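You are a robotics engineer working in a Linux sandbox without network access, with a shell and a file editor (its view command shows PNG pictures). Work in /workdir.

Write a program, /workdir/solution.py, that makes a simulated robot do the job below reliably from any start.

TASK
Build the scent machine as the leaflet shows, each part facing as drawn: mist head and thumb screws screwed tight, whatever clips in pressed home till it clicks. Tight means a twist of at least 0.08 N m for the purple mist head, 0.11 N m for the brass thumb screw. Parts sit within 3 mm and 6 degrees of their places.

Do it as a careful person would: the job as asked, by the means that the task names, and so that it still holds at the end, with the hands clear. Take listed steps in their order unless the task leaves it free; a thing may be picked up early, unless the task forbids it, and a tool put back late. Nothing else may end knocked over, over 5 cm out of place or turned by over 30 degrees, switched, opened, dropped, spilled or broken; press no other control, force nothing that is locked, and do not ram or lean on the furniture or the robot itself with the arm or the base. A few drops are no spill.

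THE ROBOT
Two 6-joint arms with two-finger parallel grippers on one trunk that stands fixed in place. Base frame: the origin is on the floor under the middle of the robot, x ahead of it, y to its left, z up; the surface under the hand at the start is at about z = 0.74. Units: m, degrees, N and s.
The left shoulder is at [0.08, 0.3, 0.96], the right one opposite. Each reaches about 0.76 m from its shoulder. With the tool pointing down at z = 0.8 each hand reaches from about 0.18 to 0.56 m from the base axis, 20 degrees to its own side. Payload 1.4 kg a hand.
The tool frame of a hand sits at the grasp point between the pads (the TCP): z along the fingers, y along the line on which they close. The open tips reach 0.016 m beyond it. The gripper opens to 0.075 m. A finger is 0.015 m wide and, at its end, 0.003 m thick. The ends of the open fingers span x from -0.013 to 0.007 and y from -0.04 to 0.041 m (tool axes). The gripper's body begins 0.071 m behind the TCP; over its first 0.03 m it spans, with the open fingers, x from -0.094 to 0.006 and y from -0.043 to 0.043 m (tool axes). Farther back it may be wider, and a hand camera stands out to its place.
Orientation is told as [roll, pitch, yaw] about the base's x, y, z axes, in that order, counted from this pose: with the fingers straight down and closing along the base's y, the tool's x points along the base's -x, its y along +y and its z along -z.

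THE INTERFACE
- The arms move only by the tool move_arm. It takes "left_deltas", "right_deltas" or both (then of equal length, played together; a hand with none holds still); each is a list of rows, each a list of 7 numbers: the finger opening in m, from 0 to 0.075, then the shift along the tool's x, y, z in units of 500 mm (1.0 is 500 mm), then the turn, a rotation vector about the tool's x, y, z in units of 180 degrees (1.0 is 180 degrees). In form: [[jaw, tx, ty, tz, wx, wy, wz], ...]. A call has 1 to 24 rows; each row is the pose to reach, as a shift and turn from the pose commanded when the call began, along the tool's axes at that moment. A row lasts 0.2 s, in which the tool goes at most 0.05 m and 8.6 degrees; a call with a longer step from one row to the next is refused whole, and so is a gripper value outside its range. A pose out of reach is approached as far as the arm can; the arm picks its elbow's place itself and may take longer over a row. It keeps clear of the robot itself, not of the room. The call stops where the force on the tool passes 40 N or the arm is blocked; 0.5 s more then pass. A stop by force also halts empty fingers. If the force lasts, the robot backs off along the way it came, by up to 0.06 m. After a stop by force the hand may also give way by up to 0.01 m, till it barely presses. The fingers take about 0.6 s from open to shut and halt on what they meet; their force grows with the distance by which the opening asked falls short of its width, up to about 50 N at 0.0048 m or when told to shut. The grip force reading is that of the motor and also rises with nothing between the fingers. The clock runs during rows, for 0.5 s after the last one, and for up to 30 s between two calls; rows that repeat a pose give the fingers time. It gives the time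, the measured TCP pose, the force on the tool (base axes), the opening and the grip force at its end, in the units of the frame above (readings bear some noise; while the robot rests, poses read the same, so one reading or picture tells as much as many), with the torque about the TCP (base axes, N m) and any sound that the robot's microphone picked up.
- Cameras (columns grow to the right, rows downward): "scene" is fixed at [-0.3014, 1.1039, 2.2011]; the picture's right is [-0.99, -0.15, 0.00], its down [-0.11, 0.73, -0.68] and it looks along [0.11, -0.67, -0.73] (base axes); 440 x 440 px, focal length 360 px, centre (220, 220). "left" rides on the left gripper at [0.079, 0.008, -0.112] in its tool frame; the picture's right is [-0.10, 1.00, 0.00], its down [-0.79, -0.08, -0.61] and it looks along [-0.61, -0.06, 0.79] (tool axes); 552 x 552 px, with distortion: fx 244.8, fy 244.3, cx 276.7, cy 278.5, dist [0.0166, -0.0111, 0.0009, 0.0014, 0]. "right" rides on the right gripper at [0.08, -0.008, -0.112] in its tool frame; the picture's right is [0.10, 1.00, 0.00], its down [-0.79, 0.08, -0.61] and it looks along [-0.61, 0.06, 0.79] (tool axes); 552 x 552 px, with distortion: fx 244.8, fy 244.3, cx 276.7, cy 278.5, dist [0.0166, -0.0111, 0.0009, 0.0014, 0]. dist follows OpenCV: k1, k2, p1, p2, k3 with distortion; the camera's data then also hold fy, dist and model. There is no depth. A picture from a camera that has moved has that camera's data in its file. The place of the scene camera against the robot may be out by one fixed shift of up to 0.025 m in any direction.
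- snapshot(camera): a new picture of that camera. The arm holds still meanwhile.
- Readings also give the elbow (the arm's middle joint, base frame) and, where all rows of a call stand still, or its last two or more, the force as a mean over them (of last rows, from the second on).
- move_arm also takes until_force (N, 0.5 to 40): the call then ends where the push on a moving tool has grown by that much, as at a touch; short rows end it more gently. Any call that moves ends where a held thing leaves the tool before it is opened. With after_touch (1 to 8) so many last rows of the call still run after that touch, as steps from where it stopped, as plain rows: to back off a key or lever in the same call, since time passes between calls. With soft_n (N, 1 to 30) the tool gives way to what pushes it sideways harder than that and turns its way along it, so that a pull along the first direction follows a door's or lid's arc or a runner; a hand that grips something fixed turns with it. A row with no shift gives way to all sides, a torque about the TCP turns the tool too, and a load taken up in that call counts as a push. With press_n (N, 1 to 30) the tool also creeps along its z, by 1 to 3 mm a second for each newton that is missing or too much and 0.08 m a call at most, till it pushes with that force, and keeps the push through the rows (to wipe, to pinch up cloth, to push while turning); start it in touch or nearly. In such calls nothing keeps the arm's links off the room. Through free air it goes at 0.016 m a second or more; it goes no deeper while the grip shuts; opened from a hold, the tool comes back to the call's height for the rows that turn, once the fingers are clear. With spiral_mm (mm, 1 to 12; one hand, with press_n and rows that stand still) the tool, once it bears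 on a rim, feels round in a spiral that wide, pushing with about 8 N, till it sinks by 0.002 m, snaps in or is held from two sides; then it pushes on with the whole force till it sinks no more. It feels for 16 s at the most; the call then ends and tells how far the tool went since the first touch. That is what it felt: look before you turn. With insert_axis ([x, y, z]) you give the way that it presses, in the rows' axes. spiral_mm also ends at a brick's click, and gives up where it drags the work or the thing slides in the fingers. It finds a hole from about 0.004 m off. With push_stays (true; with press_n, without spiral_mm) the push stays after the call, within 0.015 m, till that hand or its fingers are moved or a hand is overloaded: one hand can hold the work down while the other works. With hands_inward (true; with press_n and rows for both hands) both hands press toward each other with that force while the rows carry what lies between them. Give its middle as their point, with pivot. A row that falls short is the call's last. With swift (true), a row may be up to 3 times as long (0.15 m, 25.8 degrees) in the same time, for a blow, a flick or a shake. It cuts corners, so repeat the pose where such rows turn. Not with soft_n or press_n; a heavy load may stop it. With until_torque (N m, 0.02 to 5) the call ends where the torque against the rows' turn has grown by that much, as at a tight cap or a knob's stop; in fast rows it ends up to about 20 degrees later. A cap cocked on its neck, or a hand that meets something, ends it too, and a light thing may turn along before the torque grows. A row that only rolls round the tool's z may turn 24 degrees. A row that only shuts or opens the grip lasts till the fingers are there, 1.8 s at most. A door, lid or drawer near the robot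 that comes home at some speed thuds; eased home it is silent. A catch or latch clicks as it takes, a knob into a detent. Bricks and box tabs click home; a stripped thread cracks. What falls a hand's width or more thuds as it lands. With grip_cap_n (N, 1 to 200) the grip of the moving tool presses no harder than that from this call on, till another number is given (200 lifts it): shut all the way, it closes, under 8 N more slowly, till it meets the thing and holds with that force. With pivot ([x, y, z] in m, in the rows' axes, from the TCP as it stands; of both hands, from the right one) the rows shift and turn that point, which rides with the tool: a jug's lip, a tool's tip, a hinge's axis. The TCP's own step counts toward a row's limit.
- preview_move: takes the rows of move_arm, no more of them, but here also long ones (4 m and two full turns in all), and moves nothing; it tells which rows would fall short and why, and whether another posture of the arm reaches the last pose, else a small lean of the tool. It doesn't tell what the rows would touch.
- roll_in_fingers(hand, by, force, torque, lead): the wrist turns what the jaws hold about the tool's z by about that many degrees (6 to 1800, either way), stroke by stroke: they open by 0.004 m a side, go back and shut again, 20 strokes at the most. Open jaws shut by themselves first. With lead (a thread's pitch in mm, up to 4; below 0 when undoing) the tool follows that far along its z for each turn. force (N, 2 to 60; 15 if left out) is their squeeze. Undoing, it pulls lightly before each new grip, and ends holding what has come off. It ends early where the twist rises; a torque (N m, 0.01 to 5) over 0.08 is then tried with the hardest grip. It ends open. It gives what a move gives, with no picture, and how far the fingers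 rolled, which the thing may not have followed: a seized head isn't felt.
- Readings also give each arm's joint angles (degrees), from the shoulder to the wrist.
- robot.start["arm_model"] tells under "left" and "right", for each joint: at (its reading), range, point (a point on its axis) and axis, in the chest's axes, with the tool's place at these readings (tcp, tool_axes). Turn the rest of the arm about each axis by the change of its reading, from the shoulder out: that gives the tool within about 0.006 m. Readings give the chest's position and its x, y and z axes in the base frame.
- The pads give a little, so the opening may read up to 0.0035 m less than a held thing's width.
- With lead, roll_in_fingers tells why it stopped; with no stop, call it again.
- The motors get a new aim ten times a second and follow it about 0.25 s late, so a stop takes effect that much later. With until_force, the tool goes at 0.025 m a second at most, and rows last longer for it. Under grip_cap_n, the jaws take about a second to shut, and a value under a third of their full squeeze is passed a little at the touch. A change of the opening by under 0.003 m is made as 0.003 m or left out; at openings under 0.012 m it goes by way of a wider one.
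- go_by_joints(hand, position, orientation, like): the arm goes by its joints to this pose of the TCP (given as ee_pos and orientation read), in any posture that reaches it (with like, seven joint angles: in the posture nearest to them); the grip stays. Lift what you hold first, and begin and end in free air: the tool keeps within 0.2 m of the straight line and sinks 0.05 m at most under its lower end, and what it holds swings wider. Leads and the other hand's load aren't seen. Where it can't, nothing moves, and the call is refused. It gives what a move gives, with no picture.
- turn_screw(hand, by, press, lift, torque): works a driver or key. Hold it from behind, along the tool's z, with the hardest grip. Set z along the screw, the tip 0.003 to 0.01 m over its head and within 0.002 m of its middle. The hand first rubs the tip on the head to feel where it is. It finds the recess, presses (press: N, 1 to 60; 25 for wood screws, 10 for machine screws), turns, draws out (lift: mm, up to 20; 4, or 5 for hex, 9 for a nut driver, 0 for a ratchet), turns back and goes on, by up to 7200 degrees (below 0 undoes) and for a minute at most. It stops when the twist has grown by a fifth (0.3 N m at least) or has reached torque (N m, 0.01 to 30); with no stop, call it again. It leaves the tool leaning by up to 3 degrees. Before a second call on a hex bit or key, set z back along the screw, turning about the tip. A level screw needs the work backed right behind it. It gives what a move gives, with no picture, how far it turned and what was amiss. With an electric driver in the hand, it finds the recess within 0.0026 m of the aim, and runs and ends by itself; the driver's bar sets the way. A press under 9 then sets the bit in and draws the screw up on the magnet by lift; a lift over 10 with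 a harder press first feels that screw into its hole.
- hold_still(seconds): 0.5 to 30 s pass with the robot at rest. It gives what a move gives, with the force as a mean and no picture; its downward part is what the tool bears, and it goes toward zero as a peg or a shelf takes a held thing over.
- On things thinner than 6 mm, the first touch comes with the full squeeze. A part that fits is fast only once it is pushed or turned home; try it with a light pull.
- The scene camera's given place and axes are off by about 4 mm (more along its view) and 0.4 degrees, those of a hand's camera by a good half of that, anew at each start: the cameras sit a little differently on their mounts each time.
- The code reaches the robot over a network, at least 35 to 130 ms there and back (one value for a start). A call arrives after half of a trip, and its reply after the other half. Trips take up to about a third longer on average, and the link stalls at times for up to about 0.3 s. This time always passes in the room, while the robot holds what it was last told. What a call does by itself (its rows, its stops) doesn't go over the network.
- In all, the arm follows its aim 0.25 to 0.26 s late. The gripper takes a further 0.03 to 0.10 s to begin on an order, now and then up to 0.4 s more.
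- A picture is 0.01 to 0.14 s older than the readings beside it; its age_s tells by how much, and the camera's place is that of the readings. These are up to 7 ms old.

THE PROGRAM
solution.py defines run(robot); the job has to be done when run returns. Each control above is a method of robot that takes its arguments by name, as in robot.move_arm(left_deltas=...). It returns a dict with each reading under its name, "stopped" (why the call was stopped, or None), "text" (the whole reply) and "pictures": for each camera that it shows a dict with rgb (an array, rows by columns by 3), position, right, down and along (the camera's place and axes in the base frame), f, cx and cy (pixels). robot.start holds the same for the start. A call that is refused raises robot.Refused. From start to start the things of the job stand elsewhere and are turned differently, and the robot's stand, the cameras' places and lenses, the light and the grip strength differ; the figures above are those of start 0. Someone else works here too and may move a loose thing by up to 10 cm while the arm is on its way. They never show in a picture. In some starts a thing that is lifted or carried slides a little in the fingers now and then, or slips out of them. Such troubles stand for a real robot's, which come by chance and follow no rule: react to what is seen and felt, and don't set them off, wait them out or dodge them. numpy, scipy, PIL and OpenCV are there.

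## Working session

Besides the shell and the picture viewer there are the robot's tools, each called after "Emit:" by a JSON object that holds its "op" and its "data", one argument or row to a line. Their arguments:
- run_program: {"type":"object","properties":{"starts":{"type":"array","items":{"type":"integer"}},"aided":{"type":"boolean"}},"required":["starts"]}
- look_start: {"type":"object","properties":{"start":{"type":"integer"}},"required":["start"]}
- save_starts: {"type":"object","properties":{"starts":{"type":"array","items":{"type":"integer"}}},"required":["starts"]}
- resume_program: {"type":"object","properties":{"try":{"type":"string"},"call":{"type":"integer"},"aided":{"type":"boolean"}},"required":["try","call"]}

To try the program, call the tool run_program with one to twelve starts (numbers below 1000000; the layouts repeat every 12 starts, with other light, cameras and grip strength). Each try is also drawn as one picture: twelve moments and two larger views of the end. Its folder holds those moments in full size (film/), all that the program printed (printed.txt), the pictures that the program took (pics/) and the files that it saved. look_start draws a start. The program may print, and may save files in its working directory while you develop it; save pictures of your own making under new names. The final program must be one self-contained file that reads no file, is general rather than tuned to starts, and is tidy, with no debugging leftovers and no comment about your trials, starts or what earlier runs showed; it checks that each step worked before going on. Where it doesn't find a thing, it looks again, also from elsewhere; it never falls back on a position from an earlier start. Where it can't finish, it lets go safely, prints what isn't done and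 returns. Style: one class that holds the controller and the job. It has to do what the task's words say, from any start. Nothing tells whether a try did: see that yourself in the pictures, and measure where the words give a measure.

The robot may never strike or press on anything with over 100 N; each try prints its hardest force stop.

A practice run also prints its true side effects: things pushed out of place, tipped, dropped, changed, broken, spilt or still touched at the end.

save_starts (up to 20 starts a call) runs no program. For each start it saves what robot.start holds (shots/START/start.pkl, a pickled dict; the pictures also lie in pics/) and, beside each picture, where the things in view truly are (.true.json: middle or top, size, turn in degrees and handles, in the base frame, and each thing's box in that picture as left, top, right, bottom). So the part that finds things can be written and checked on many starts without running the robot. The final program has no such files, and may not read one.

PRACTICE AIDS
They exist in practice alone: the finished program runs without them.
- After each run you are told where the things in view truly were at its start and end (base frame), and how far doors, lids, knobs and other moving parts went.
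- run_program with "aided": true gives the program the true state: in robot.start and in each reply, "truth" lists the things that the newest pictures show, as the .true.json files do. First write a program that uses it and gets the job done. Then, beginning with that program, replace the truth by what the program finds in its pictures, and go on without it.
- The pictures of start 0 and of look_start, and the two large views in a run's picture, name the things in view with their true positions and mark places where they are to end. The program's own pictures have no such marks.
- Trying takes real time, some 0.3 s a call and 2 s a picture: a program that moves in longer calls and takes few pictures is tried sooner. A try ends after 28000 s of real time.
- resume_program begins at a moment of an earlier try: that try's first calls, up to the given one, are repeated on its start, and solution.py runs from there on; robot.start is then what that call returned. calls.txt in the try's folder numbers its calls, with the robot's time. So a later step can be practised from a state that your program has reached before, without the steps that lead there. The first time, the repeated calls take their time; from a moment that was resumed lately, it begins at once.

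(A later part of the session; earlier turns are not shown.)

View /workdir/pics/m.png

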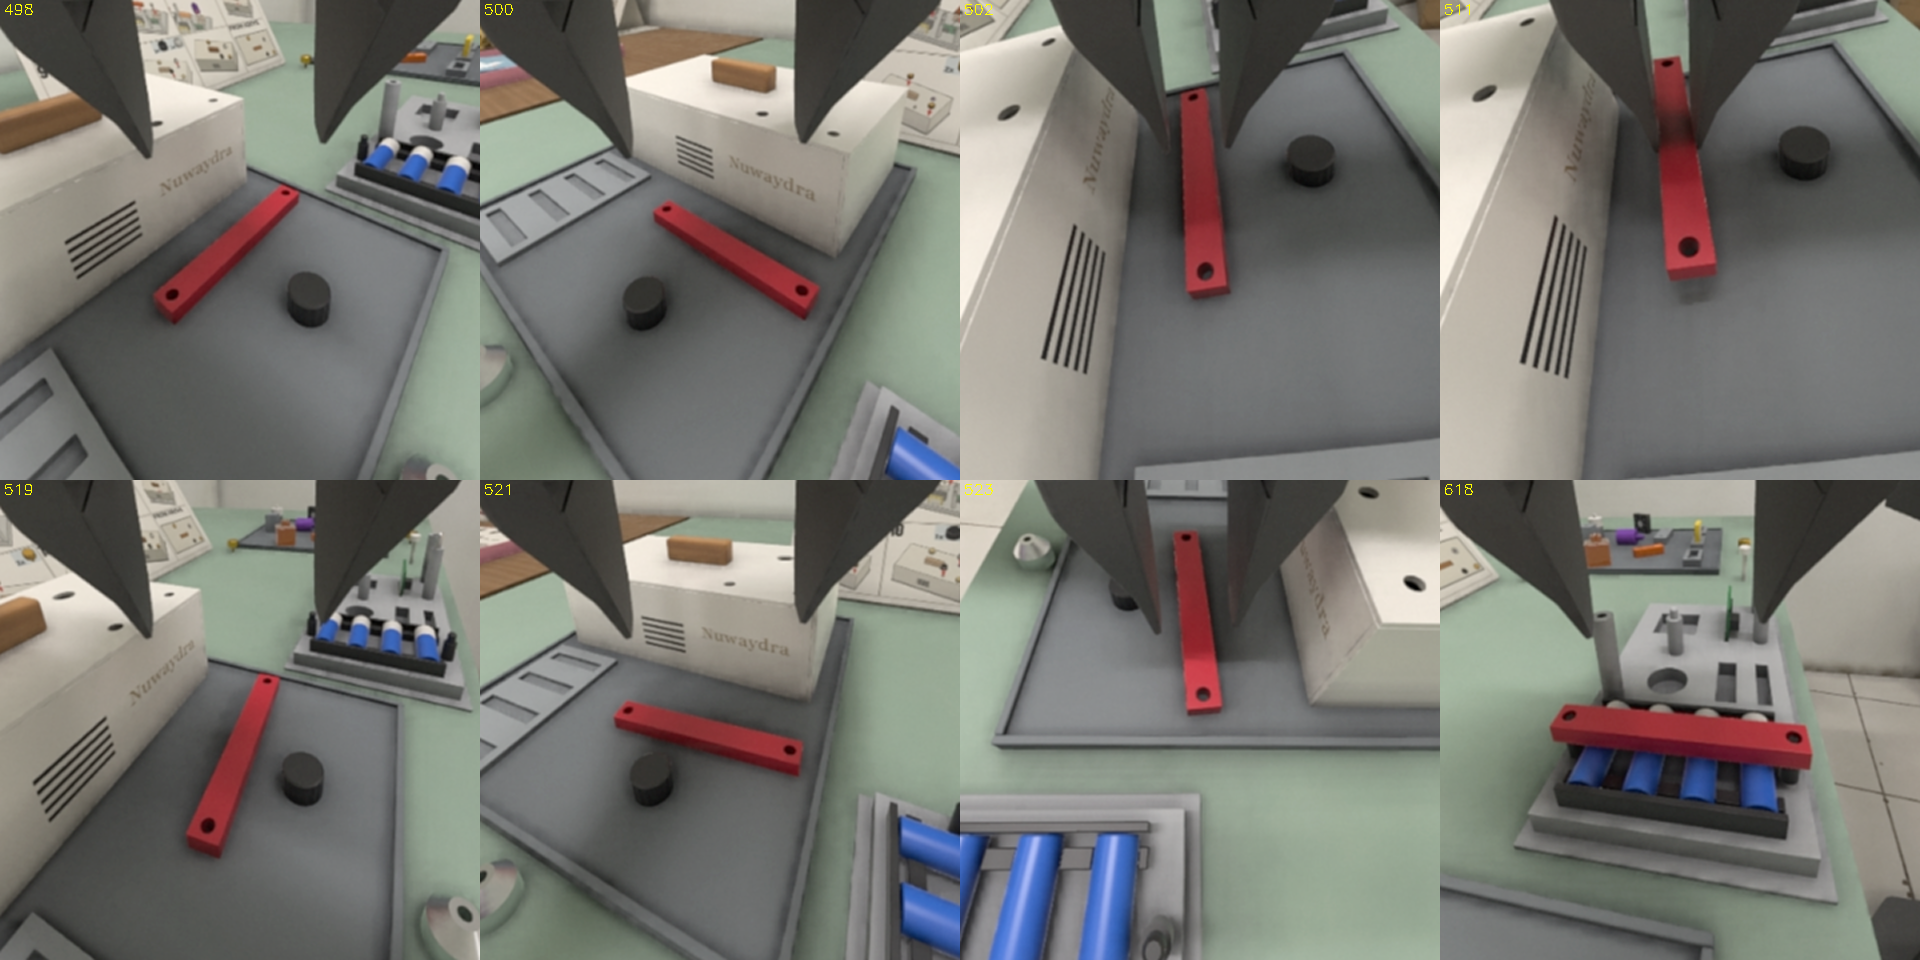

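```bash
cd /workdir; cat src/f_grasp.py src/m_class.py src/o_move.py
```

```text
# ---------------------------------------------------------------- the leaflet, and ways to hold its parts


def step_of(kind, x, y, z, rim, rest=0.0, drop=0.0, tip=0.0, clips=False, pushes=0, twist=0.0, pitch=0.0):
    """A part's place on the chassis, and how it is fastened: by a clip, or by a thread and that twist in N m.

    rim, rest and drop are heights above that place: where the part first meets its seat, where
    it lies till it is fastened, and from where it may be let go. A part that has a snug pocket
    is tipped by that angle to find it. One that clips is pushed so many times while it is still
    held, and only then left to the fingertips.
    """
    return SimpleNamespace(kind=kind, place=at(x, y, z), rim=rim, rest=rest, drop=drop, tip=tip, clips=clips,
                           pushes=pushes, twist=twist, pitch=pitch)


STEPS = [step_of("cell", -74.9, y, 23.2, 12.5, 6, 5.5, tip=5, clips=True) for y in (-38.25, 38.25, -12.75, 12.75)] + [
    step_of("card", 66, -20, 27, 8.5, 4.5, 3, tip=6, clips=True, pushes=2),
    step_of("strap", -75, 0, 35.5, 7, 1.5, clips=True, pushes=2),
    step_of("filter", -8, -46, 24, 12, drop=3, tip=6),
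    step_of("fan", -8, -22, 24, 12, drop=3, tip=6),
    step_of("bottle", 68, 25, 27, 12, tip=7),
    step_of("pump", -12, 18, 29, 12, tip=8),
    step_of("tube", 68, 25, 35, 38.5, drop=12),
    step_of("bridge", 5, 18, 54, 7, 1, clips=True, pushes=2),
    step_of("mist head", 68, 25, 64, 18.5, 6, 6, twist=0.08, pitch=3),
    step_of("cover", 0, 0, 3, 86, tip=3),
    *(step_of("screw", x, y, 79, 13, 4, 7, twist=0.11, pitch=0.8) for x, y in SCREW_POSTS),
    step_of("wheel", 45, -47, 87, 8, 2.5, 2, clips=True, pushes=2),
    step_of("nozzle", 68, 25, 89, 8.5, 5.5, 1, clips=True, pushes=2),
]
ALL_ROUND = np.arange(0, 360, 10)
ROUND, HALF_TURN = about("z", ALL_ROUND), about("z", [0, 180])
EITHER_WAY = np.r_[HALF_TURN, HALF_TURN @ about("x", 180)]
# The turns that leave a part looking the same.
SYMMETRY = {kind: ROUND for kind in ("pump", "tube", "mist head", "screw", "wheel", "nozzle")} | {
    "cell": about("x", ALL_ROUND), "strap": EITHER_WAY, "filter": EITHER_WAY,
    "fan": np.r_[EITHER_WAY, EITHER_WAY @ about("y", 90)],
    "bottle": ROUND[::9], "bridge": HALF_TURN, "card": ROUND[:1], "cover": ROUND[:1], "chassis": ROUND[:1]}
# Where a part may be pinched: the closing axis, the width, the point between the pads, and a price.
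PINCHES = {
    "cell": [("y", 14.5, (x, 0, 0), abs(x) / 8) for x in (-14, 0, 14)] + [("x", 49.5, (0, 0, 0), 1.5)],
    "card": [("x", 50, (0, 0, z), 0) for z in (-10, 1, 12)] + [("z", 38, (x, 0, 0), 0.5) for x in (-16, 0, 16)],
    "strap": [("x", 16, (0, y, 1), abs(y) / 30) for y in (-25, 0, 25)] + [("z", 10, (0, y, 0), 1) for y in (-25, 25)],
    "fan": [("y", 12, (0, 0, 13), 0), ("x", 40, (0, 0, 12), 0.2), ("x", 40, (0, 0, -12), 0.2)],
    "filter": [("y", 8, (0, 0, 13), 0), ("x", 40, (0, 0, 12), 0.2), ("x", 40, (0, 0, -12), 0.2)],
    "bottle": [("y", 35, (0, 0, 3), 0), ("y", 35, (0, 0, -12), 0.5), ("y", 17.5, (0, 0, 18), 1.5)],
    "pump": [("y", 27, (0, 0, 8), 0), ("y", 27, (0, 0, -14), 0.5), ("z", 50, (0, 0, 0), 2)],
    "tube": [("y", 14, (0, 0, 19.5), 0), ("y", 5.6, (0, 0, 0), 1), ("y", 5.6, (0, 0, -14), 1.2)],
    "bridge": [("y", 14, (x, 0, 0), abs(x) / 30) for x in (-14, 0, 14)]
              + [("z", 14, (x, 0, 0), 0.3) for x in (-16, 0, 16)] + [("x", 50, (0, 0, 0), 0.5)],
    "mist head": [("y", 30, (0, 0, 2), 0), ("y", 30, (0, 0, -13), 0.3), ("z", 47.4, (0, 0, 0), 2)],
    "screw": [("y", 20, (0, 0, 7), 0), ("y", 4.8, (0, 0, -6), 1), ("z", 11, (0, 7, 6.5), 1.5)],
    "wheel": [("y", 22, (0, 0, 1), 0), ("z", 14, (0, 6, 0), 1)],
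    "nozzle": [("y", 22, (0, 0, -3), 0)],
    "cover": [("y", 14.7, (-2, -5, 88), 0), ("x", 59, (-2, -5, 88), 0.5)],
    "chassis": [],
}
KNURLS = {"mist head": (15, 30, 30), "screw": (20, 20, 200)}  # for screwing: the TCP's height, the width, the grip
APPROACH = 28.0  # the last stretch to a part runs along the fingers
ASIDE = 110.0  # how far to their own sides the hands wait before and after they meet
HANDOVER_PRICE = 3.0
ELBOW_ROOM = 24.0  # parts nearer than this to where the chassis is to stand are set aside first
FOOT = skin([box(230, 135, 0, 0.1, None)], 20)  # points under the chassis
EMPTY = 1.5  # fingers that shut closer than this hold nothing
PAD = -1.5  # the middle of the pads in the tool's x


@lru_cache
def grasps_of(kind):
    """The ways to pinch a part: tool poses in the part's axes, with their widths and prices."""
    frames = [(at(*point) @ {"x": about("z", 90), "y": np.eye(4), "z": about("x", 90)}[axis], width, price)
              for axis, width, point, price in PINCHES[kind]]
    if kind == "chassis":
        # Off its middle, the chassis swings in the fingers unless they close toward that middle.
        frames = [(at(x, y, z) @ about("z", np.degrees(np.arctan2(y, x)) + skew), width,
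                   np.hypot(x, y) / 100 * (2 + abs(skew - 90) / 7))
                  for x, y, z, width in ((22, 18, 36, 12), (-34, 48, 60, 13), (45, -47, 58, 12))
                  for skew in range(0, 180, 15)]
    poses, widths, prices = [], [], []
    for frame, width, price in frames:
        for depth, extra in ((2, 0), (7, 0.1), (11, 0.4), (13, 1.2)):
            T = (frame @ about("y", ALL_ROUND)[:, None] @ HALF_TURN @ at(-PAD, 0, -depth)).reshape(-1, 4, 4)
            near, far = hand_points(width + 3)
            T = T[depth_in(SHAPES[kind], apply(T, near[::2])).max(1) < -0.5]
            T = T[depth_in(SHAPES[kind], apply(T, far[far[:, 2] > -70][::2])).max(1) < -1.5]
            poses, widths, prices = poses + list(T), widths + [width] * len(T), prices + [price + extra] * len(T)
    return SimpleNamespace(poses=np.array(poses), widths=np.array(widths), prices=np.array(prices))


@lru_cache
def meeting_poses(hand):
    """Poses over the middle of the table in which a hand may hold something out to the other one."""
    *pose, spin = (a.ravel() for a in np.meshgrid((400, 460, 520), (-50, 0, 50), (150, 190, 230), np.arange(-150, -20, 20),
                                                  np.arange(15, 110, 15), np.arange(0, 360, 15)))
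    return hand_pose(hand, *pose) @ about("z", spin)


def way_to_meet(hand, T, count):
    """So many poses on the way by which a hand leaves a meeting at T: back along the fingers, then to its own side."""
    return np.array([at(y=SIDE[hand] * y) @ T @ at(z=-APPROACH - 12) for y in np.linspace(0, ASIDE, count)])


def beside_chassis(T, part):
    """The gap between a part and the chassis at each pose."""
    return (np.abs(apply(inv(T) @ part.T, part.shape.corners)[..., :2]) - [115, 67.5]).max(-1).min(-1)
# ---------------------------------------------------------------- the controller and the job


# Poses for a first look, as x, y (to the hand's own side), z, yaw and pitch.
OVERVIEW = [(370, 470, 220, 10, 20), (470, 380, 200, 75, 10), (545, 320, 190, 0, 25), (380, 290, 235, 0, 15),
            (450, 280, 200, -75, 10), (500, 90, 200, -15, 22), (370, 120, 215, -25, 12), (420, 110, 170, -70, 30)]
WHOLE_TABLE = [(x, y) for x in (375, 505, 635) for y in np.arange(-585, 600, 130)]
HEADROOM = 55  # kept free on the way, for parts that lie where they are not expected


def hand_pose(hand, x, y, z, yaw, pitch):
    return at(x, SIDE[hand] * y, z) @ about("z", SIDE[hand] * yaw) @ about("y", -pitch) @ DOWN


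def parking_pose(hand):
    return hand_pose(hand, 220, 430, 260, 20, 0)


def thing_of(kind):
    """T is a thing's pose, if known, place its pose on the chassis once it is in, and tries where it was reached for."""
    return SimpleNamespace(kind=kind, shape=SHAPES[kind], T=None, place=None, tries=[])


class Trouble(Exception):
    """A step did not work out."""


class ScentMachineBuilder:
    """Finds the parts with the hand cameras and puts the machine together."""

    def __init__(self, robot):
        self.robot, self.reading = robot, robot.start
        self.rng = np.random.default_rng(0)
        self.errors = {hand: np.zeros(18) for hand in SIDE}
        self.drift = {hand: np.eye(4) for hand in SIDE}  # what the last picture showed beyond the errors
        self.sag = {hand: np.zeros(6) for hand in SIDE}  # how far the joints give under a heavy load
        self.gain = {hand: np.ones(3) for hand in SIDE}
        self.aim = {hand: self.read_pose(hand) for hand in SIDE}  # the pose last commanded
        self.jaw = {hand: JAW_OPEN for hand in SIDE}
        self.mount = {}
        for hand in SIDE:
            picture = robot.start["pictures"][hand]
            camera = at(*(1000 * np.array(picture["position"]) - [0, 0, TABLE_HEIGHT]))
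            axes = np.array([picture["right"], picture["down"], picture["along"]])
            camera[:3, :3] = Rotation.from_matrix(axes.T).as_matrix()
            self.mount[hand] = inv(self.aim[hand]) @ camera
        self.held, self.parked, self.together = dict.fromkeys(SIDE), dict.fromkeys(SIDE, False), False
        self.large = {kind: thing_of(kind) for kind in ("chassis", "cover", "fittings tray", "parts tray", "leaflet")}
        self.parts = [thing_of(step.kind) for step in STEPS if step.kind != "cover"]
        self.chassis, self.cover = self.large["chassis"], self.large["cover"]
        self.chassis.place, self.stand = np.eye(4), np.eye(4)
        self.marks = []  # the things by which the cameras find their places
        self.table, self.last_room, self.machine_known, self.clicks = None, (None, None), True, 0

    # ------------------------------------------------------------ readings

    def read_pose(self, hand):
        T = at(*(1000 * np.array(self.reading[hand + "_ee_pos"]) - [0, 0, TABLE_HEIGHT]))
        T[:3, :3] = Rotation.from_euler("xyz", self.reading[hand + "_orientation"], degrees=True).as_matrix()
        return T @ DOWN

    def joints(self, hand):
        return inverse(hand, self.read_pose(hand))[0]

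    def tool(self, hand):
        return self.drift[hand] @ true_pose(hand, self.errors[hand], self.joints(hand))

    def opening(self, hand):
        return 1000 * self.reading[hand + "_gripper_width"]

    # ------------------------------------------------------------ moving

    def reach(self, hand, T):
        """The joint readings that bring the tool to T, and the room left to the limits."""
        return joints_for(hand, self.errors[hand], inv(self.drift[hand]) @ T)

    def command(self, hand, T):
        """The pose to ask for so that the tool gets to T, or as near as it can."""
        return forward(hand, np.clip(self.reach(hand, T)[0] + self.sag[hand], JOINT_MIN, JOINT_MAX))

    def trail(self, hand):
        """By how much each joint falls short of its command."""
        return inverse(hand, self.aim[hand])[0] - self.joints(hand)

    def go_to(self, hand, pose):
        """Commands a pose outright, by the joints; tells whether the robot took it."""
        try:
            self.reading = self.robot.go_by_joints(
                hand=hand, position=((pose[:3, 3] + [0, 0, TABLE_HEIGHT]) / 1000).tolist(),
                orientation=Rotation.from_matrix((pose @ DOWN)[:3, :3]).as_euler("xyz", degrees=True).tolist(),
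                like=list(self.reading[hand + "_joint angles"]))
        except self.robot.Refused:
            return False
        self.aim[hand] = pose
        return True

    def relax(self, hand, sink=0.0):
        """Takes the command, which a push or a stop leaves unknown, back to where the tool is."""
        for lift in (-sink, 2, 8):
            q = nearest_joints(hand, at(z=lift) @ self.read_pose(hand)) + self.sag[hand]
            if self.go_to(hand, forward(hand, np.clip(q, JOINT_MIN, JOINT_MAX))):
                return
        raise Trouble("the %s arm does not take its commands" % hand)

    def send(self, hand, poses, **options):
        """One call of move_arm through these commanded poses, or as near them as the arm gets."""
        poses = forward(hand, nearest_joints(hand, poses))
        steps = step_between(np.eye(4), inv(self.aim[hand]) @ poses)
        rows = np.c_[np.full(len(steps), self.jaw[hand] / 1000), steps[:, :3] / 500, steps[:, 3:] / 180]
        try:
            self.reading = self.robot.move_arm(**{hand + "_deltas": rows.tolist()}, **options)
        except self.robot.Refused as refusal:
            raise Trouble("a move of the %s hand was refused (%s)" % (hand, refusal))
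        self.aim[hand] = poses[-1]
        self.clicks += any(sound in self.reading["text"].partition("heard")[2] for sound in ("snap", "click"))

    def play(self, hand, poses, jaw=None, slack=1.0, **options):
        """Runs through commanded poses, one a row; slack tells how much more than usual the tool may trail them."""
        self.jaw[hand] = self.jaw[hand] if jaw is None else min(jaw, JAW_OPEN)
        for k in range(0, len(poses), 24):
            self.send(hand, poses[k:k + 24], **options)
            behind = np.max(apart(self.aim[hand], self.read_pose(hand)) / np.array([45, 10]))
            if self.reading["stopped"] or "out of reach" in self.reading["text"] or behind > slack:
                self.note("behind", apart(self.aim[hand], self.read_pose(hand)), self.joints(hand), self.trail(hand))  #DBG
                raise Trouble("the %s hand did not get through its move (%s)" % (hand, self.reading["stopped"]))

    def lean(self, hand, poses, forces, point):
        """Takes the tool through these poses while a point, given in its axes, bears down with these forces."""
        give = np.outer(forces, joint_give(hand, self.joints(hand), point))
        poses = forward(hand, self.reach(hand, poses)[0] + self.sag[hand] + give)
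        self.play(hand, np.r_[stepped(self.aim[hand], poses[0], 10, 3), poses[1:]], slack=1 + np.max(forces) / 5)

    def slide(self, hand, T, step=8.0, jaw=None, **options):
        """Moves the tool straight to T, by so many mm a row."""
        self.play(hand, stepped(self.aim[hand], self.command(hand, T), step, min(step / 2, 7)), jaw, **options)

    def set_jaw(self, hand, jaw, **options):
        self.play(hand, np.array([self.aim[hand]] * 2), jaw, **options)

    def room(self, *left_out):
        """The relief of all known things but these, widened by several radii."""
        things = self.others(*left_out, *self.held.values())
        key = [thing.T.tobytes() for thing in things]
        if key != self.last_room[0]:
            relief = relief_of(things)
            self.last_room = key, {radius: widened(relief, radius) for radius in (1, 3, 5, 6, 8, 12)}
        return self.last_room[1]

    def moving_points(self, hand):
        """Points on the gripper and on what it holds, in the tool's axes."""
        near, far = hand_points(max(self.opening(hand), self.jaw[hand]))
        part = self.held[hand]
        return np.r_[near[::5], far, apply(part.grip, hull_points(part.kind)) if part else near[:0]]

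    def travel(self, hand, T, jaw=None):
        """Takes the tool to T by the lowest way that clears everything on the table."""
        if not self.parked[OTHER[hand]] and not self.together:
            self.park(OTHER[hand])
        self.jaw[hand] = self.jaw[hand] if jaw is None else min(jaw, JAW_OPEN)
        self.drift[hand], self.parked[hand] = np.eye(4), False
        if self.held[hand]:
            self.held[hand].views = []
        relief, points = np.maximum(self.room()[12], HEADROOM), self.moving_points(hand)
        start, goal = self.aim[hand], self.command(hand, T)
        line = forward(hand, np.linspace(inverse(hand, start)[0], inverse(hand, goal)[0], 50))

        def lifted(poses, level):
            q = nearest_joints(hand, at(z=np.maximum(level - poses[..., 2, 3], 0)) @ poses)
            return q, forward(hand, q)

        def clearance(q):
            return gap_over(relief, apply(true_pose(hand, self.errors[hand], q - self.sag[hand]), points))

        for level in np.arange(line[:, 2, 3].min(), 400, 15):
            q, cruise = lifted(line, level)
            if clearance(q).min() > 18 + 15 * self.sag[hand].any():
                break
        else:
            raise Trouble("there is no free way for the %s hand" % hand)
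        pace = (28, 5) if self.held[hand] else (45, 7.3)
        up, down = (lifted(end, np.linspace(end[2, 3], level, 20))[1] for end in (start, goal))
        legs = np.r_[start[None], up], np.r_[up[-1:], cruise], np.r_[down[::-1], goal[None]]
        rows = [thinned(leg, *pace) for leg in legs if np.max(apart(leg[0], leg)) > 0.01]
        self.play(hand, np.concatenate([np.r_[leg, leg[-1:]] for leg in rows] + [goal[None]]))

    def park(self, hand):
        """Takes a hand out of the way, beside the table."""
        self.parked[OTHER[hand]], other = True, self.parked[OTHER[hand]]
        try:
            self.travel(hand, parking_pose(hand))
        finally:
            self.parked[OTHER[hand]] = other
        self.parked[hand] = True

    def viewpoint(self, hand, point, taken, distance, part):
        """A hand's pose for a close look at a point, from another side than the views taken; None if there is none."""
        yaw, pitch, far = (a.ravel() for a in np.meshgrid(np.arange(0, 360, 15), (0, 15, 30, 42), (1, 1.2, 1.5)))
        T = at(*point) @ about("z", yaw) @ about("y", -pitch) @ DOWN
        T = T @ at(*-apply(self.mount[hand], np.outer(far * distance, unit(np.array([0, -0.42, 1])))).T)
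        q, spare = joints_for(hand, self.errors[hand], T)
        eyes = (T @ self.mount[hand])[:, :3, 3]
        cost = (3 * far + np.abs(pitch - 28) / 40 + np.abs(q - self.joints(hand)).max(1) / 150
                + 0.3 * np.maximum(8 - spare, 0) + 0.3 * self.rng.random(len(T)))
        for view in taken:
            cost += 5 * np.maximum(unit(eyes - point) @ unit(view.T[:3, 3] - point) - 0.6, 0)
        for thing in self.others(part):
            run = cast(thing.shape, apply(inv(thing.T), eyes), unit(point - eyes) @ thing.T[:3, :3])[0]
            cost += 4 * (run < norm(point - eyes, axis=1) - 12)
        relief = np.maximum(self.room()[12], HEADROOM)
        clear = gap_over(relief, apply(T, np.concatenate(hand_points(JAW_OPEN, 2)))) > 22
        cost[~clear | (spare < 2)] = np.inf
        return T[cost.argmin()] if np.isfinite(cost.min()) else None

    def view_from(self, hand):
        view = self.snap(hand)
        self.mask_fingers(view)
        return view

    def look(self, hand):
        """A view from where the hand is, corrected by the landmarks in it."""
        view = self.view_from(hand)
        self.drift[hand] = self.anchor(view) @ self.drift[hand]
        return view

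    def look_at(self, point, taken=(), distance=160.0, part=None):
        """A list of one close view of a point, or an empty one where no hand gets there."""
        for hand in sorted(SIDE, key=lambda hand: -SIDE[hand] * point[1]):
            T = self.viewpoint(hand, point, taken, distance, part)
            if T is not None:
                self.travel(hand, T, JAW_OPEN)
                return [self.look(hand)]
        return []
```

```bash
cd /workdir; cat src/q_handle.py
```

```text
    # ------------------------------------------------------------ planning a grasp

    def strain(self, hand, T, rise=45, least=3.0):
        """A price for how awkward each tool pose is for the arm; infinite with less room than that to its limits."""
        spare = np.minimum(*(joints_for(hand, self.errors[hand], at(z=lift) @ T)[1] for lift in (0, rise)))
        tilt = slope(-T[..., :3, 2])
        return np.where((spare > least) & (tilt < 72 - 2 * least), (tilt / 45) ** 2 + 0.12 * np.maximum(12 - spare, 0), np.inf)

    def offers(self, hand, part, poses, margins, prices=0.0, upright=0.0, askew=((0, 0),), rise=45, give=0.0):
        """For each grasp on a part at one of these poses: the lowest price, with its pose, tool pose and opening.

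        margins: the room beside each pad and its price. askew: by how much the fingers may lean
        and swivel against the part, which turns into line as they shut.
        """
        grasps, room, (lean, swivel) = grasps_of(part.kind), self.room(part), np.transpose(askew)
        T = poses[:, None, None] @ grasps.poses @ (at(z=8 - np.abs(lean) / 6) @ about("x", lean))[:, None]
        T[..., :3, :3] = about("z", swivel)[:, None, :3, :3] @ T[..., :3, :3]
        T = (T @ at(z=-8)).reshape(-1, len(grasps.poses), 4, 4)
        prices = (np.ones(len(poses)) * prices)[:, None] + np.abs(lean) / 6 + np.abs(swivel) / 8
        cost = self.strain(hand, T, rise) + prices.reshape(-1, 1) + upright * slope(-T[..., :3, 2]) / 45
        angle = np.radians(np.tile(np.abs(swivel), len(poses)))[:, None]
        widths, every = (grasps.widths + 14 * np.sin(angle)) / np.cos(angle), np.arange(len(grasps.poses))
        best = SimpleNamespace(cost=every + np.inf, row=every * 0, jaw=every * 0.0)
        for row in np.argsort(cost, 0)[:np.isfinite(cost).sum(0).max()]:
            for margin, extra in margins:
                g = np.flatnonzero(cost[row, every] + extra < best.cost - 0.1)
                jaw = np.minimum(widths[row[g], g] + 2 * margin, JAW_OPEN)
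                total = cost[row[g], g] + extra + crowding(room, T[row[g], g], jaw, give)
                free = np.isfinite(total)
                total[free] += crowding(room, T[row[g], g][free] @ at(z=-APPROACH), jaw[free])
                better = total < best.cost[g]
                g = g[better]
                best.cost[g], best.row[g], best.jaw[g] = total[better], row[g], jaw[better]
        best.pose, best.tool = poses[best.row // len(askew)], T[best.row, every]
        return best

    def ways_to_take(self, part, bold):
        """Each hand's offers for a part where it lies; bold ones come closer to other things, and askew."""
        turns, light = SYMMETRY[part.kind], part.kind not in HEAVY
        leans = (0, -12, 12) if light and len(turns) <= 8 else (0,)
        swivels = (0, -15, 15, -30, 30) if light and bold else (0,)
        margins = [(8, 0), (4, 0.8)] + [(2.5, 2.5)] * bold
        return {hand: self.offers(hand, part, part.T @ turns, margins, askew=list(product(leans, swivels)), give=3 * bold)
                for hand in SIDE}

    def reach_to_meet(self, hand, T):
        """The least room to the joint limits on a hand's way to each of these meeting poses."""
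        return np.min([joints_for(hand, self.errors[hand], pose)[1] for pose in (T, *way_to_meet(hand, T, 2))], 0)

    def meeting(self, giver, poses, part, grasps, widths):
        """The giver's best pose, of these, for both hands to have their grasps on a part; None if there is none."""
        taker, relief = OTHER[giver], np.maximum(self.room(part)[12], HEADROOM)
        pairs = np.stack([poses, poses @ inv(grasps[0]) @ grasps[1]], 1)
        wrists = apply(pairs, -WRIST_TO_TCP[None])[..., 0, 1]
        pairs = pairs[SIDE[giver] * (wrists[:, 0] - wrists[:, 1]) > 150]
        spare = np.minimum(self.reach_to_meet(giver, pairs[:, 0]), self.reach_to_meet(taker, pairs[:, 1]))
        price = pairs[:, 0, 2, 3] / 150 - np.minimum(spare, 22) / 10
        for k in np.flatnonzero(spare > 7)[np.argsort(price[spare > 7])[:30]]:
            gaps = []
            for n, hand in enumerate((giver, taker)):
                way, jaw = way_to_meet(hand, pairs[k, n], 6), min(widths[n] + 14, JAW_OPEN)
                points = apply(way, np.concatenate(hand_points(jaw, 3)))
                gaps += [gap_over(relief, points).min() - 20,
                         hands_apart(inv(pairs[k, 1 - n]) @ way, widths[1 - n], jaw).min() - 6,
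                         -depth_in(part.shape, apply(grasps[n] @ inv(pairs[k, n]), points)).max() - 4]
            if min(gaps) > 0:
                return pairs[k, 0]
        return None

    def plan_handover(self, giver, part, held, first, second):
        """The cheapest way to pass a part on, from one of the grasps held (prices: first) to any (prices: second)."""
        grasps, turns = grasps_of(part.kind), SYMMETRY[part.kind][::1 + len(SYMMETRY[part.kind]) // 12]
        a, b, s = (k.ravel() for k in np.meshgrid(np.argsort(first)[:70], np.argsort(second)[:120], range(len(turns))))
        relative = inv(held.poses)[a] @ turns[s] @ grasps.poses[b]
        cost = first[a] + second[b] + np.where(relative[:, 2, 2] < 0.3, 0, np.inf)
        poses = meeting_poses(giver)
        poses = poses[self.reach_to_meet(giver, poses) > 7]
        order = np.argsort(cost)[:min(np.isfinite(cost).sum(), 6000)]
        for k in (order[start:start + 300] for start in range(0, len(order), 300)):
            gap = np.min([hands_apart(relative[k], held.widths[a[k]] + u, grasps.widths[b[k]] + v)
                          for u, v in ((0, 14), (10, 0))], 0)
            cost[k] += np.where(gap > 2.5, 0.3 * np.maximum(6 - gap, 0), np.inf)
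            for j in k[np.argsort(cost[k])[:min((gap > 2.5).sum(), 12)]]:
                pair = held.poses[a[j]], turns[s[j]] @ grasps.poses[b[j]]
                T = self.meeting(giver, poses, part, pair, (held.widths[a[j]], grasps.widths[b[j]]))
                if T is not None:
                    return SimpleNamespace(cost=cost[j], first=a[j], second=b[j], turn=turns[s[j]], T=T)
        return None

    # ------------------------------------------------------------ picking up and letting go

    def steer(self, hand, T, step=6.0):
        """Moves the tool straight to T, allowing for how far it trails its command just now."""
        trail = np.clip(self.trail(hand), self.sag[hand] - 2, self.sag[hand] + 2)
        goal = forward(hand, np.clip(self.reach(hand, T)[0] + trail, JOINT_MIN, JOINT_MAX))
        self.play(hand, stepped(self.aim[hand], goal, step, min(step / 2, 7)))

    def settle(self, hand, T, tolerance, tries=3):
        """Nudges the tool till it is at T."""
        for _ in range(tries):
            off = step_between(self.tool(hand), T)
            if norm(off * [1, 1, 0.3, 0.3, 0.3, 0.5]) < tolerance:
                break
            self.steer(hand, T, 3.0)
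        self.note("settled", step_between(T, self.tool(hand)))  #DBG

    def shut(self, hand, part, width, force):
        """Shuts the fingers on a part, and checks that they stop at its width."""
        self.set_jaw(hand, 0, grip_cap_n=force)
        if not max(width - 4.5, EMPTY) < self.opening(hand) < width + 2.5:
            raise Trouble("the fingers shut to %.0f mm on the %s" % (self.opening(hand), part.kind))

    def see_held(self, hand, view):
        """Refines how the part lies in the fingers, where it may also have slid; tells whether it is there."""
        def fit_with(earlier, slid):
            views = [SimpleNamespace(**dict(vars(v), T=view.T)) for v in earlier] + [view]
            if slid:
                cov = carried(spread([4, 0.6, 4], [1.5, 12, 1.5]), tool, T[:3, 3])
                depth = np.r_[unit(T[:3, 3] - view.T[:3, 3]), 0, 0, 0] / (part.shape.radius / 14)
                return self.refit(part, views, T, inv(inv(cov) + np.outer(depth, depth)))
            cov = carried(spread([1.3, 0.4, 1.3], [0.8, 2.5, 0.8]), tool, T[:3, 3])
            return self.judge(part, views, tool @ part.grip, cov, T)

        part, tool = self.held[hand], view.T @ inv(self.mount[hand])
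        T = tool @ part.gripped
        doubt = fit_with([], True).merit > fit_with([], False).merit + 0.12
        if doubt:  # a second picture, against another background
            self.play(hand, at(z=[12, 24]) @ self.aim[hand])
            part.views = [self.view_from(hand)]
            self.play(hand, at(z=[-12, -24]) @ self.aim[hand])
        fit = fit_with(part.views[-2:], False)
        slid = fit_with(part.views, True) if doubt else fit
        self.note("held", part.kind, fit.merit, fit.support, step_between(inv(tool) @ T, inv(tool) @ fit.T), *(("slid", slid.merit, step_between(inv(tool) @ T, inv(tool) @ slid.T)) if doubt else ()))  #DBG
        if slid.merit > max(fit.merit + 0.14, LIKELY):
            fit, part.gripped = slid, inv(tool) @ slid.T
        self.picture(view, part, fit.T, "held")  #DBG
        part.views.append(view)
        if fit.merit > 0.4:
            part.grip = inv(tool) @ fit.T
        part.T = tool @ part.grip
        return fit.merit > 0.4

    def check_held(self, hand, view):
        part = self.held[hand]
        if self.opening(hand) < max(part.width - 4.5, EMPTY) or not self.see_held(hand, view):
            raise Trouble("the %s is not in the fingers as it should be" % part.kind)

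    def close_in(self, hand, part, grasp, g, view, cov):
        """From just short of a part: fits it once more, moves in to the grasp number g and shuts the fingers."""
        grasps, fit = grasps_of(part.kind), self.refit(part, [view], part.T, cov)
        self.note("before", part.kind, fit.merit, fit.support, step_between(part.T, fit.T))  #DBG
        self.picture(view, part, fit.T, "before")  #DBG
        if fit.merit < LIKELY:
            raise Trouble("the %s is not where it was" % part.kind)
        part.T, target = fit.T, fit.T @ grasp
        for short in (22, 4):
            self.steer(hand, target @ at(z=-short))
        self.steer(hand, target, 3.0)
        self.settle(hand, target, 1.0)
        off = step_between(np.eye(4), inv(target) @ self.tool(hand))
        self.shut(hand, part, grasps.widths[g], 200 if part.kind in HEAVY else 45)
        self.held = dict.fromkeys(SIDE) | {hand: part}
        part.grip = part.gripped = inv(grasps.poses[g] @ nudged(np.eye(4), off * [1, 0, 1, 0, 1, 0]))
        part.width, part.views = grasps.widths[g], []

    def pick(self, hand, part, offer, g):
        """Takes a part by the grasp number g of an offer."""
        part.T = part.home = offer.pose[g]
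        self.travel(hand, offer.tool[g] @ at(z=-APPROACH), offer.jaw[g])
        self.close_in(hand, part, inv(part.T) @ offer.tool[g], g, self.look(hand), spread([2.5, 2.5, 0.8], [1.5, 1.5, 3]))
        self.clicks, raised = 0, at(z=25) @ self.tool(hand)
        self.slide(hand, raised, 5.0)
        for _ in range(2 * (part.kind in HEAVY)):
            self.sag[hand] = self.trail(hand)
            self.slide(hand, raised, 5.0)
        self.check_held(hand, self.view_from(hand))

    def hand_over(self, giver, part, prices):
        """Passes a part to the other hand, whose grasps have these prices; gives the number of the new grasp."""
        taker, grasps, width = OTHER[giver], grasps_of(part.kind), part.width
        held = SimpleNamespace(poses=inv(part.grip)[None], widths=np.array([width]))
        plan = self.plan_handover(giver, part, held, np.zeros(1), prices)
        if plan is None:
            raise Trouble("the %s cannot be handed over as it is held" % part.kind)
        grasp = plan.turn @ grasps.poses[plan.second]
        self.note("handover", plan.cost, plan.T[:3, 3], plan.T[:3, 2], (plan.T @ part.grip @ grasp)[:3, 2], grasps.widths[plan.second])  #DBG
        self.travel(giver, way_to_meet(giver, plan.T, 2)[1])
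        self.together = True
        self.travel(taker, way_to_meet(taker, plan.T @ part.grip @ grasp, 2)[1], grasps.widths[plan.second] + 14)
        self.slide(giver, plan.T, 12.0)
        self.check_held(giver, self.view_from(giver))
        self.slide(taker, way_to_meet(taker, part.T @ grasp, 2)[0], 12.0)
        view = self.view_from(taker)
        part.T = part.T @ plan.turn
        self.close_in(taker, part, grasps.poses[plan.second], plan.second, view, spread(3, 2))
        self.withdraw(giver, width + 10)
        self.check_held(taker, self.view_from(taker))
        return plan.second

    def withdraw(self, hand, jaw):
        """Opens the fingers that far and draws them back, away from the other hand if that is near."""
        self.set_jaw(hand, jaw)
        if self.together:
            for T in way_to_meet(hand, self.tool(hand), 2):
                self.slide(hand, T, 10.0)
            self.together = False
            self.park(hand)
        else:
            self.slide(hand, self.tool(hand) @ at(z=-APPROACH), 6.0)

    def let_go(self, hand, jaw):
        part, self.held[hand], self.sag[hand] = self.held[hand], None, np.zeros(6)
        part.T = self.tool(hand) @ part.grip
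        self.relax(hand, 1.5)
        self.withdraw(hand, jaw)

    def touch_down(self, hand):
        """Lowers the tool straight, till it or what it holds bears lightly on something."""
        goal, heights = self.tool(hand), [np.inf, np.inf]
        if self.held[hand]:
            self.held[hand].views = []
        while len(heights) < 40:
            heights.append(self.tool(hand)[2, 3])
            if heights[-3] - heights[-1] < 4.5:
                return
            goal[2, 3] = heights[-1] - 6
            self.steer(hand, goal, 3.5)

    def bear_down(self, hand, start, force, point):
        """Presses straight down with a point of the tool, which is kept over its pose at the start."""
        T = at(z=(self.tool(hand) - start)[2, 3]) @ start
        self.lean(hand, np.array([T] * 6), force - np.array([6, 4, 2, 0, 0, 0]), point)
        self.note("bear", force, step_between(start, self.tool(hand)))  #DBG

    def free_spots(self, hand, part):
        """Flat spots with room for a part, priced; a tray is best, as it keeps things from rolling."""
        relief, inland = self.room(part)[1][::4, ::4], 4 * distance_transform_edt(self.table[::4, ::4])
        room = 4 * np.maximum(*(distance_transform_edt(relief == level) for level in (0, TRAY_FLOOR))) - part.shape.radius
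        free = (room > min(3, 30 - part.shape.radius)) & (inland > part.shape.radius + 30)
        spots = np.c_[np.argwhere(free) * 4 + MAP_CORNER, relief[free]]
        prices = (norm(spots[:, :2] - [440, SIDE[hand] * 230], axis=1) / 120 - spots[:, 2] / 8
                  + np.maximum(30 - room[free], 0) / 8 + 0.5 * self.rng.random(len(spots)))
        prices += np.interp((np.abs(apply(inv(self.stand), spots)[:, :2]) - [115, 67.5]).max(1) - part.shape.radius,
                            (ELBOW_ROOM, ELBOW_ROOM + 1, 70), (10, 1.5, 0))
        chosen = []
        while len(chosen) < 20 and np.isfinite(prices).any():
            chosen.append(np.r_[spots[prices.argmin()], prices.min()])
            prices[norm(spots - chosen[-1][:3], axis=1) < 35] = np.inf
        return np.reshape(chosen, (-1, 4))

    def resting_places(self, hand, part):
        """Tool poses in which the held part lies on a free spot or, failing that, where it came from, priced."""
        home = (part.home @ inv(part.grip))[None]
        if part.kind in HEAVY:
            return home, np.zeros(1)
        spots, alike = self.free_spots(hand, part), SYMMETRY[part.kind][::1 + len(SYMMETRY[part.kind]) // 20]
        turns = np.r_[(RESTING[part.kind][:, None] @ alike).reshape(-1, 4, 4), (DOWN @ part.grip)[None]]
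        lift = -apply(turns, part.shape.corners)[..., 2].min(1)
        T = at(z=lift) @ turns @ inv(part.grip)
        prices = np.r_[np.arange(len(turns) - 1) // len(alike), 6] + np.ptp(apply(turns, part.shape.corners)[..., 2], 1) / 24
        dip = np.maximum(-apply(T, np.concatenate(hand_points(part.width + 10)))[..., 2].min(1), 0)
        T = at(*spots[:, :3].T)[:, None, None] @ ROUND[::2, None] @ at(z=dip) @ T
        prices = np.broadcast_to(spots[:, 3, None, None] + prices + dip, T.shape[:3]).ravel()
        T = T.reshape(-1, 4, 4)
        clear = gap_over(self.room()[5], apply(T @ part.grip, hull_points(part.kind))) > -1
        return np.r_[T[clear], home], np.r_[prices[clear], 15]

    def put_down(self, hand):
        """Lays what a hand holds on a free spot."""
        part = self.held[hand]
        T, prices = self.resting_places(hand, part)
        cost, jaw = prices + self.strain(hand, T), min(part.width + 10, JAW_OPEN)
        order = np.argsort(cost)[:np.isfinite(cost).sum()]
        for k in (order[start:start + 500] for start in range(0, len(order), 500)):
            total = cost[k] + crowding(self.room(), at(z=2) @ T[k], jaw)
            if np.isfinite(total).any():
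                self.note("put down", total.min(), (T[k[total.argmin()]] @ part.grip)[:3, 3])  #DBG
                self.travel(hand, at(z=16) @ T[k[total.argmin()]])
                break
        self.touch_down(hand)
        self.let_go(hand, jaw)

    def recover(self):
        """After a mishap: brings the hands into free air, lays down what they hold and finds the machine again."""
        for hand in sorted(SIDE, key=lambda hand: self.held[hand] is not None):
            part = self.held[hand]
            self.relax(hand)
            if part:
                self.set_jaw(hand, 0)
                part.width = self.opening(hand) + 1
            if part and self.opening(hand) < EMPTY:
                part.T = self.tool(hand) @ part.grip
                part.T[2, 3] = height(self.room()[1], part.T[:3, 3]) + 10 * (part.kind not in HEAVY)
                part, self.held[hand], self.sag[hand] = None, None, np.zeros(6)
            if part:
                self.slide(hand, at(z=30) @ self.tool(hand), 5.0)
                self.put_down(hand)
            elif not self.parked[hand]:
                self.withdraw(hand, self.opening(hand) + 10)
        if not self.machine_known:
            self.locate_large(self.base())

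    # ------------------------------------------------------------ the chassis

    def stand_price(self, T):
        """A price for how far the arms must reach with the chassis at each pose, and how the cover gets onto it."""
        price, covering = 0.0, np.full(len(T), 40.0)
        for step, part in zip((step for step in STEPS if step.kind != "cover"), self.parts):
            far = {hand: norm((T @ step.place)[:, :2, 3] - [SHOULDER_X, s * SHOULDER_Y], axis=1) for hand, s in SIDE.items()}
            side, nearer = "left" if part.T is None or part.T[1, 3] > self.chassis.T[1, 3] else "right", np.minimum(*far.values())
            direct, passed = ((np.maximum(way - 440, 0) / 90) ** 2 for way in (far[side], nearer))
            price += np.minimum(direct, passed + 1.5) + 40 * step.twist * (np.maximum(nearer - 445, 0) / 30) ** 2
        grasps, step = grasps_of("cover"), next(step for step in STEPS if step.kind == "cover")
        for hand in SIDE:
            first = grasps.prices + self.strain(hand, self.cover.T @ grasps.poses)
            for g in np.flatnonzero(first < 1.5):
                tool = T @ step.place @ grasps.poses[g]
                covering = np.minimum(covering, first[g] + self.strain(hand, tool, step.rim + 45))
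        return price + covering

    def stands(self):
        """Places for the chassis, one for each way that it may face, priced by reach and by the parts in the way."""
        x, y = np.mgrid[370:560:10, -200:201:10].reshape(2, -1)
        taken, inland = self.room(self.chassis, *self.parts)[12], distance_transform_edt(self.table)
        best = []
        for yaw in range(-180, 180, 15):
            T = at(x, y) @ about("z", yaw)
            edge = height(inland, apply(T, FOOT)).min(1)
            free = (height(taken, apply(T, FOOT)).max(1) == 0) & (edge > 8)
            if free.any():
                T, price = T[free], self.stand_price(T[free]) + np.maximum(2 - edge[free] / 25, 0)
                for part in self.others(*self.large.values()):
                    price += np.interp(beside_chassis(T, part), (ELBOW_ROOM, ELBOW_ROOM + 1, 70), (5, 1.5, 0))
                best.append((T[price.argmin()], price.min()))
        return map(np.array, zip(*best, (self.chassis.T, 1e3)))

    def set_aside(self, part):
        """Takes a loose part in any way and lays it on a free spot."""
        self.locate(part)
        here, prices = self.ways_to_take(part, True), grasps_of(part.kind).prices
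        hand = min(SIDE, key=lambda hand: (prices + here[hand].cost).min())
        if not np.isfinite(here[hand].cost.min()):
            raise Trouble("there is no way to take the " + part.kind)
        self.pick(hand, part, here[hand], (prices + here[hand].cost).argmin())
        self.put_down(hand)

    def plan_stand(self):
        """The cheapest way to bring the chassis to where both arms reach it well; None if it may stay."""
        chassis, plans = self.chassis, []
        stands, prices = self.stands()
        self.note("stand", self.stand_price(chassis.T[None]), prices.min())  #DBG
        propped = gap_over(widened(self.room(chassis)[1], -4), apply(chassis.T, FOOT)) < -3
        for hand in SIDE if propped or self.stand_price(chassis.T[None])[0] > prices.min() + 2 else ():
            here = self.offers(hand, chassis, chassis.T[None], [(9, 0)])
            there = self.offers(hand, chassis, stands, [(6, 0)], 2 * prices)
            total = grasps_of("chassis").prices + here.cost + there.cost
            g = total.argmin()
            if np.isfinite(total[g]):
                plans.append(SimpleNamespace(cost=total[g], hand=hand, here=here, g=g, stand=there.pose[g]))
        return min(plans, key=lambda plan: plan.cost, default=None)

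    def bring_chassis(self):
        """Moves the chassis within easy reach, once the parts that lie in its way are set aside."""
        chassis = self.chassis
        for _ in range(3):
            plan = self.plan_stand()
            if plan is None:
                return
            hand, self.stand = plan.hand, plan.stand
            self.note("plan", plan.cost, hand, plan.g, step_between(np.eye(4), plan.stand))  #DBG
            for part in self.others(*self.large.values()):
                if beside_chassis(plan.stand, part) < ELBOW_ROOM:
                    self.set_aside(part)
            self.machine_known = False
            self.pick(hand, chassis, plan.here, plan.g)
            self.travel(hand, at(z=20) @ plan.stand @ inv(chassis.grip))
            self.touch_down(hand)
            self.let_go(hand, chassis.width + 14)
            self.move_machine(levelled(chassis.T, 0))
            self.register(hand, 6)
            self.machine_known = True
```

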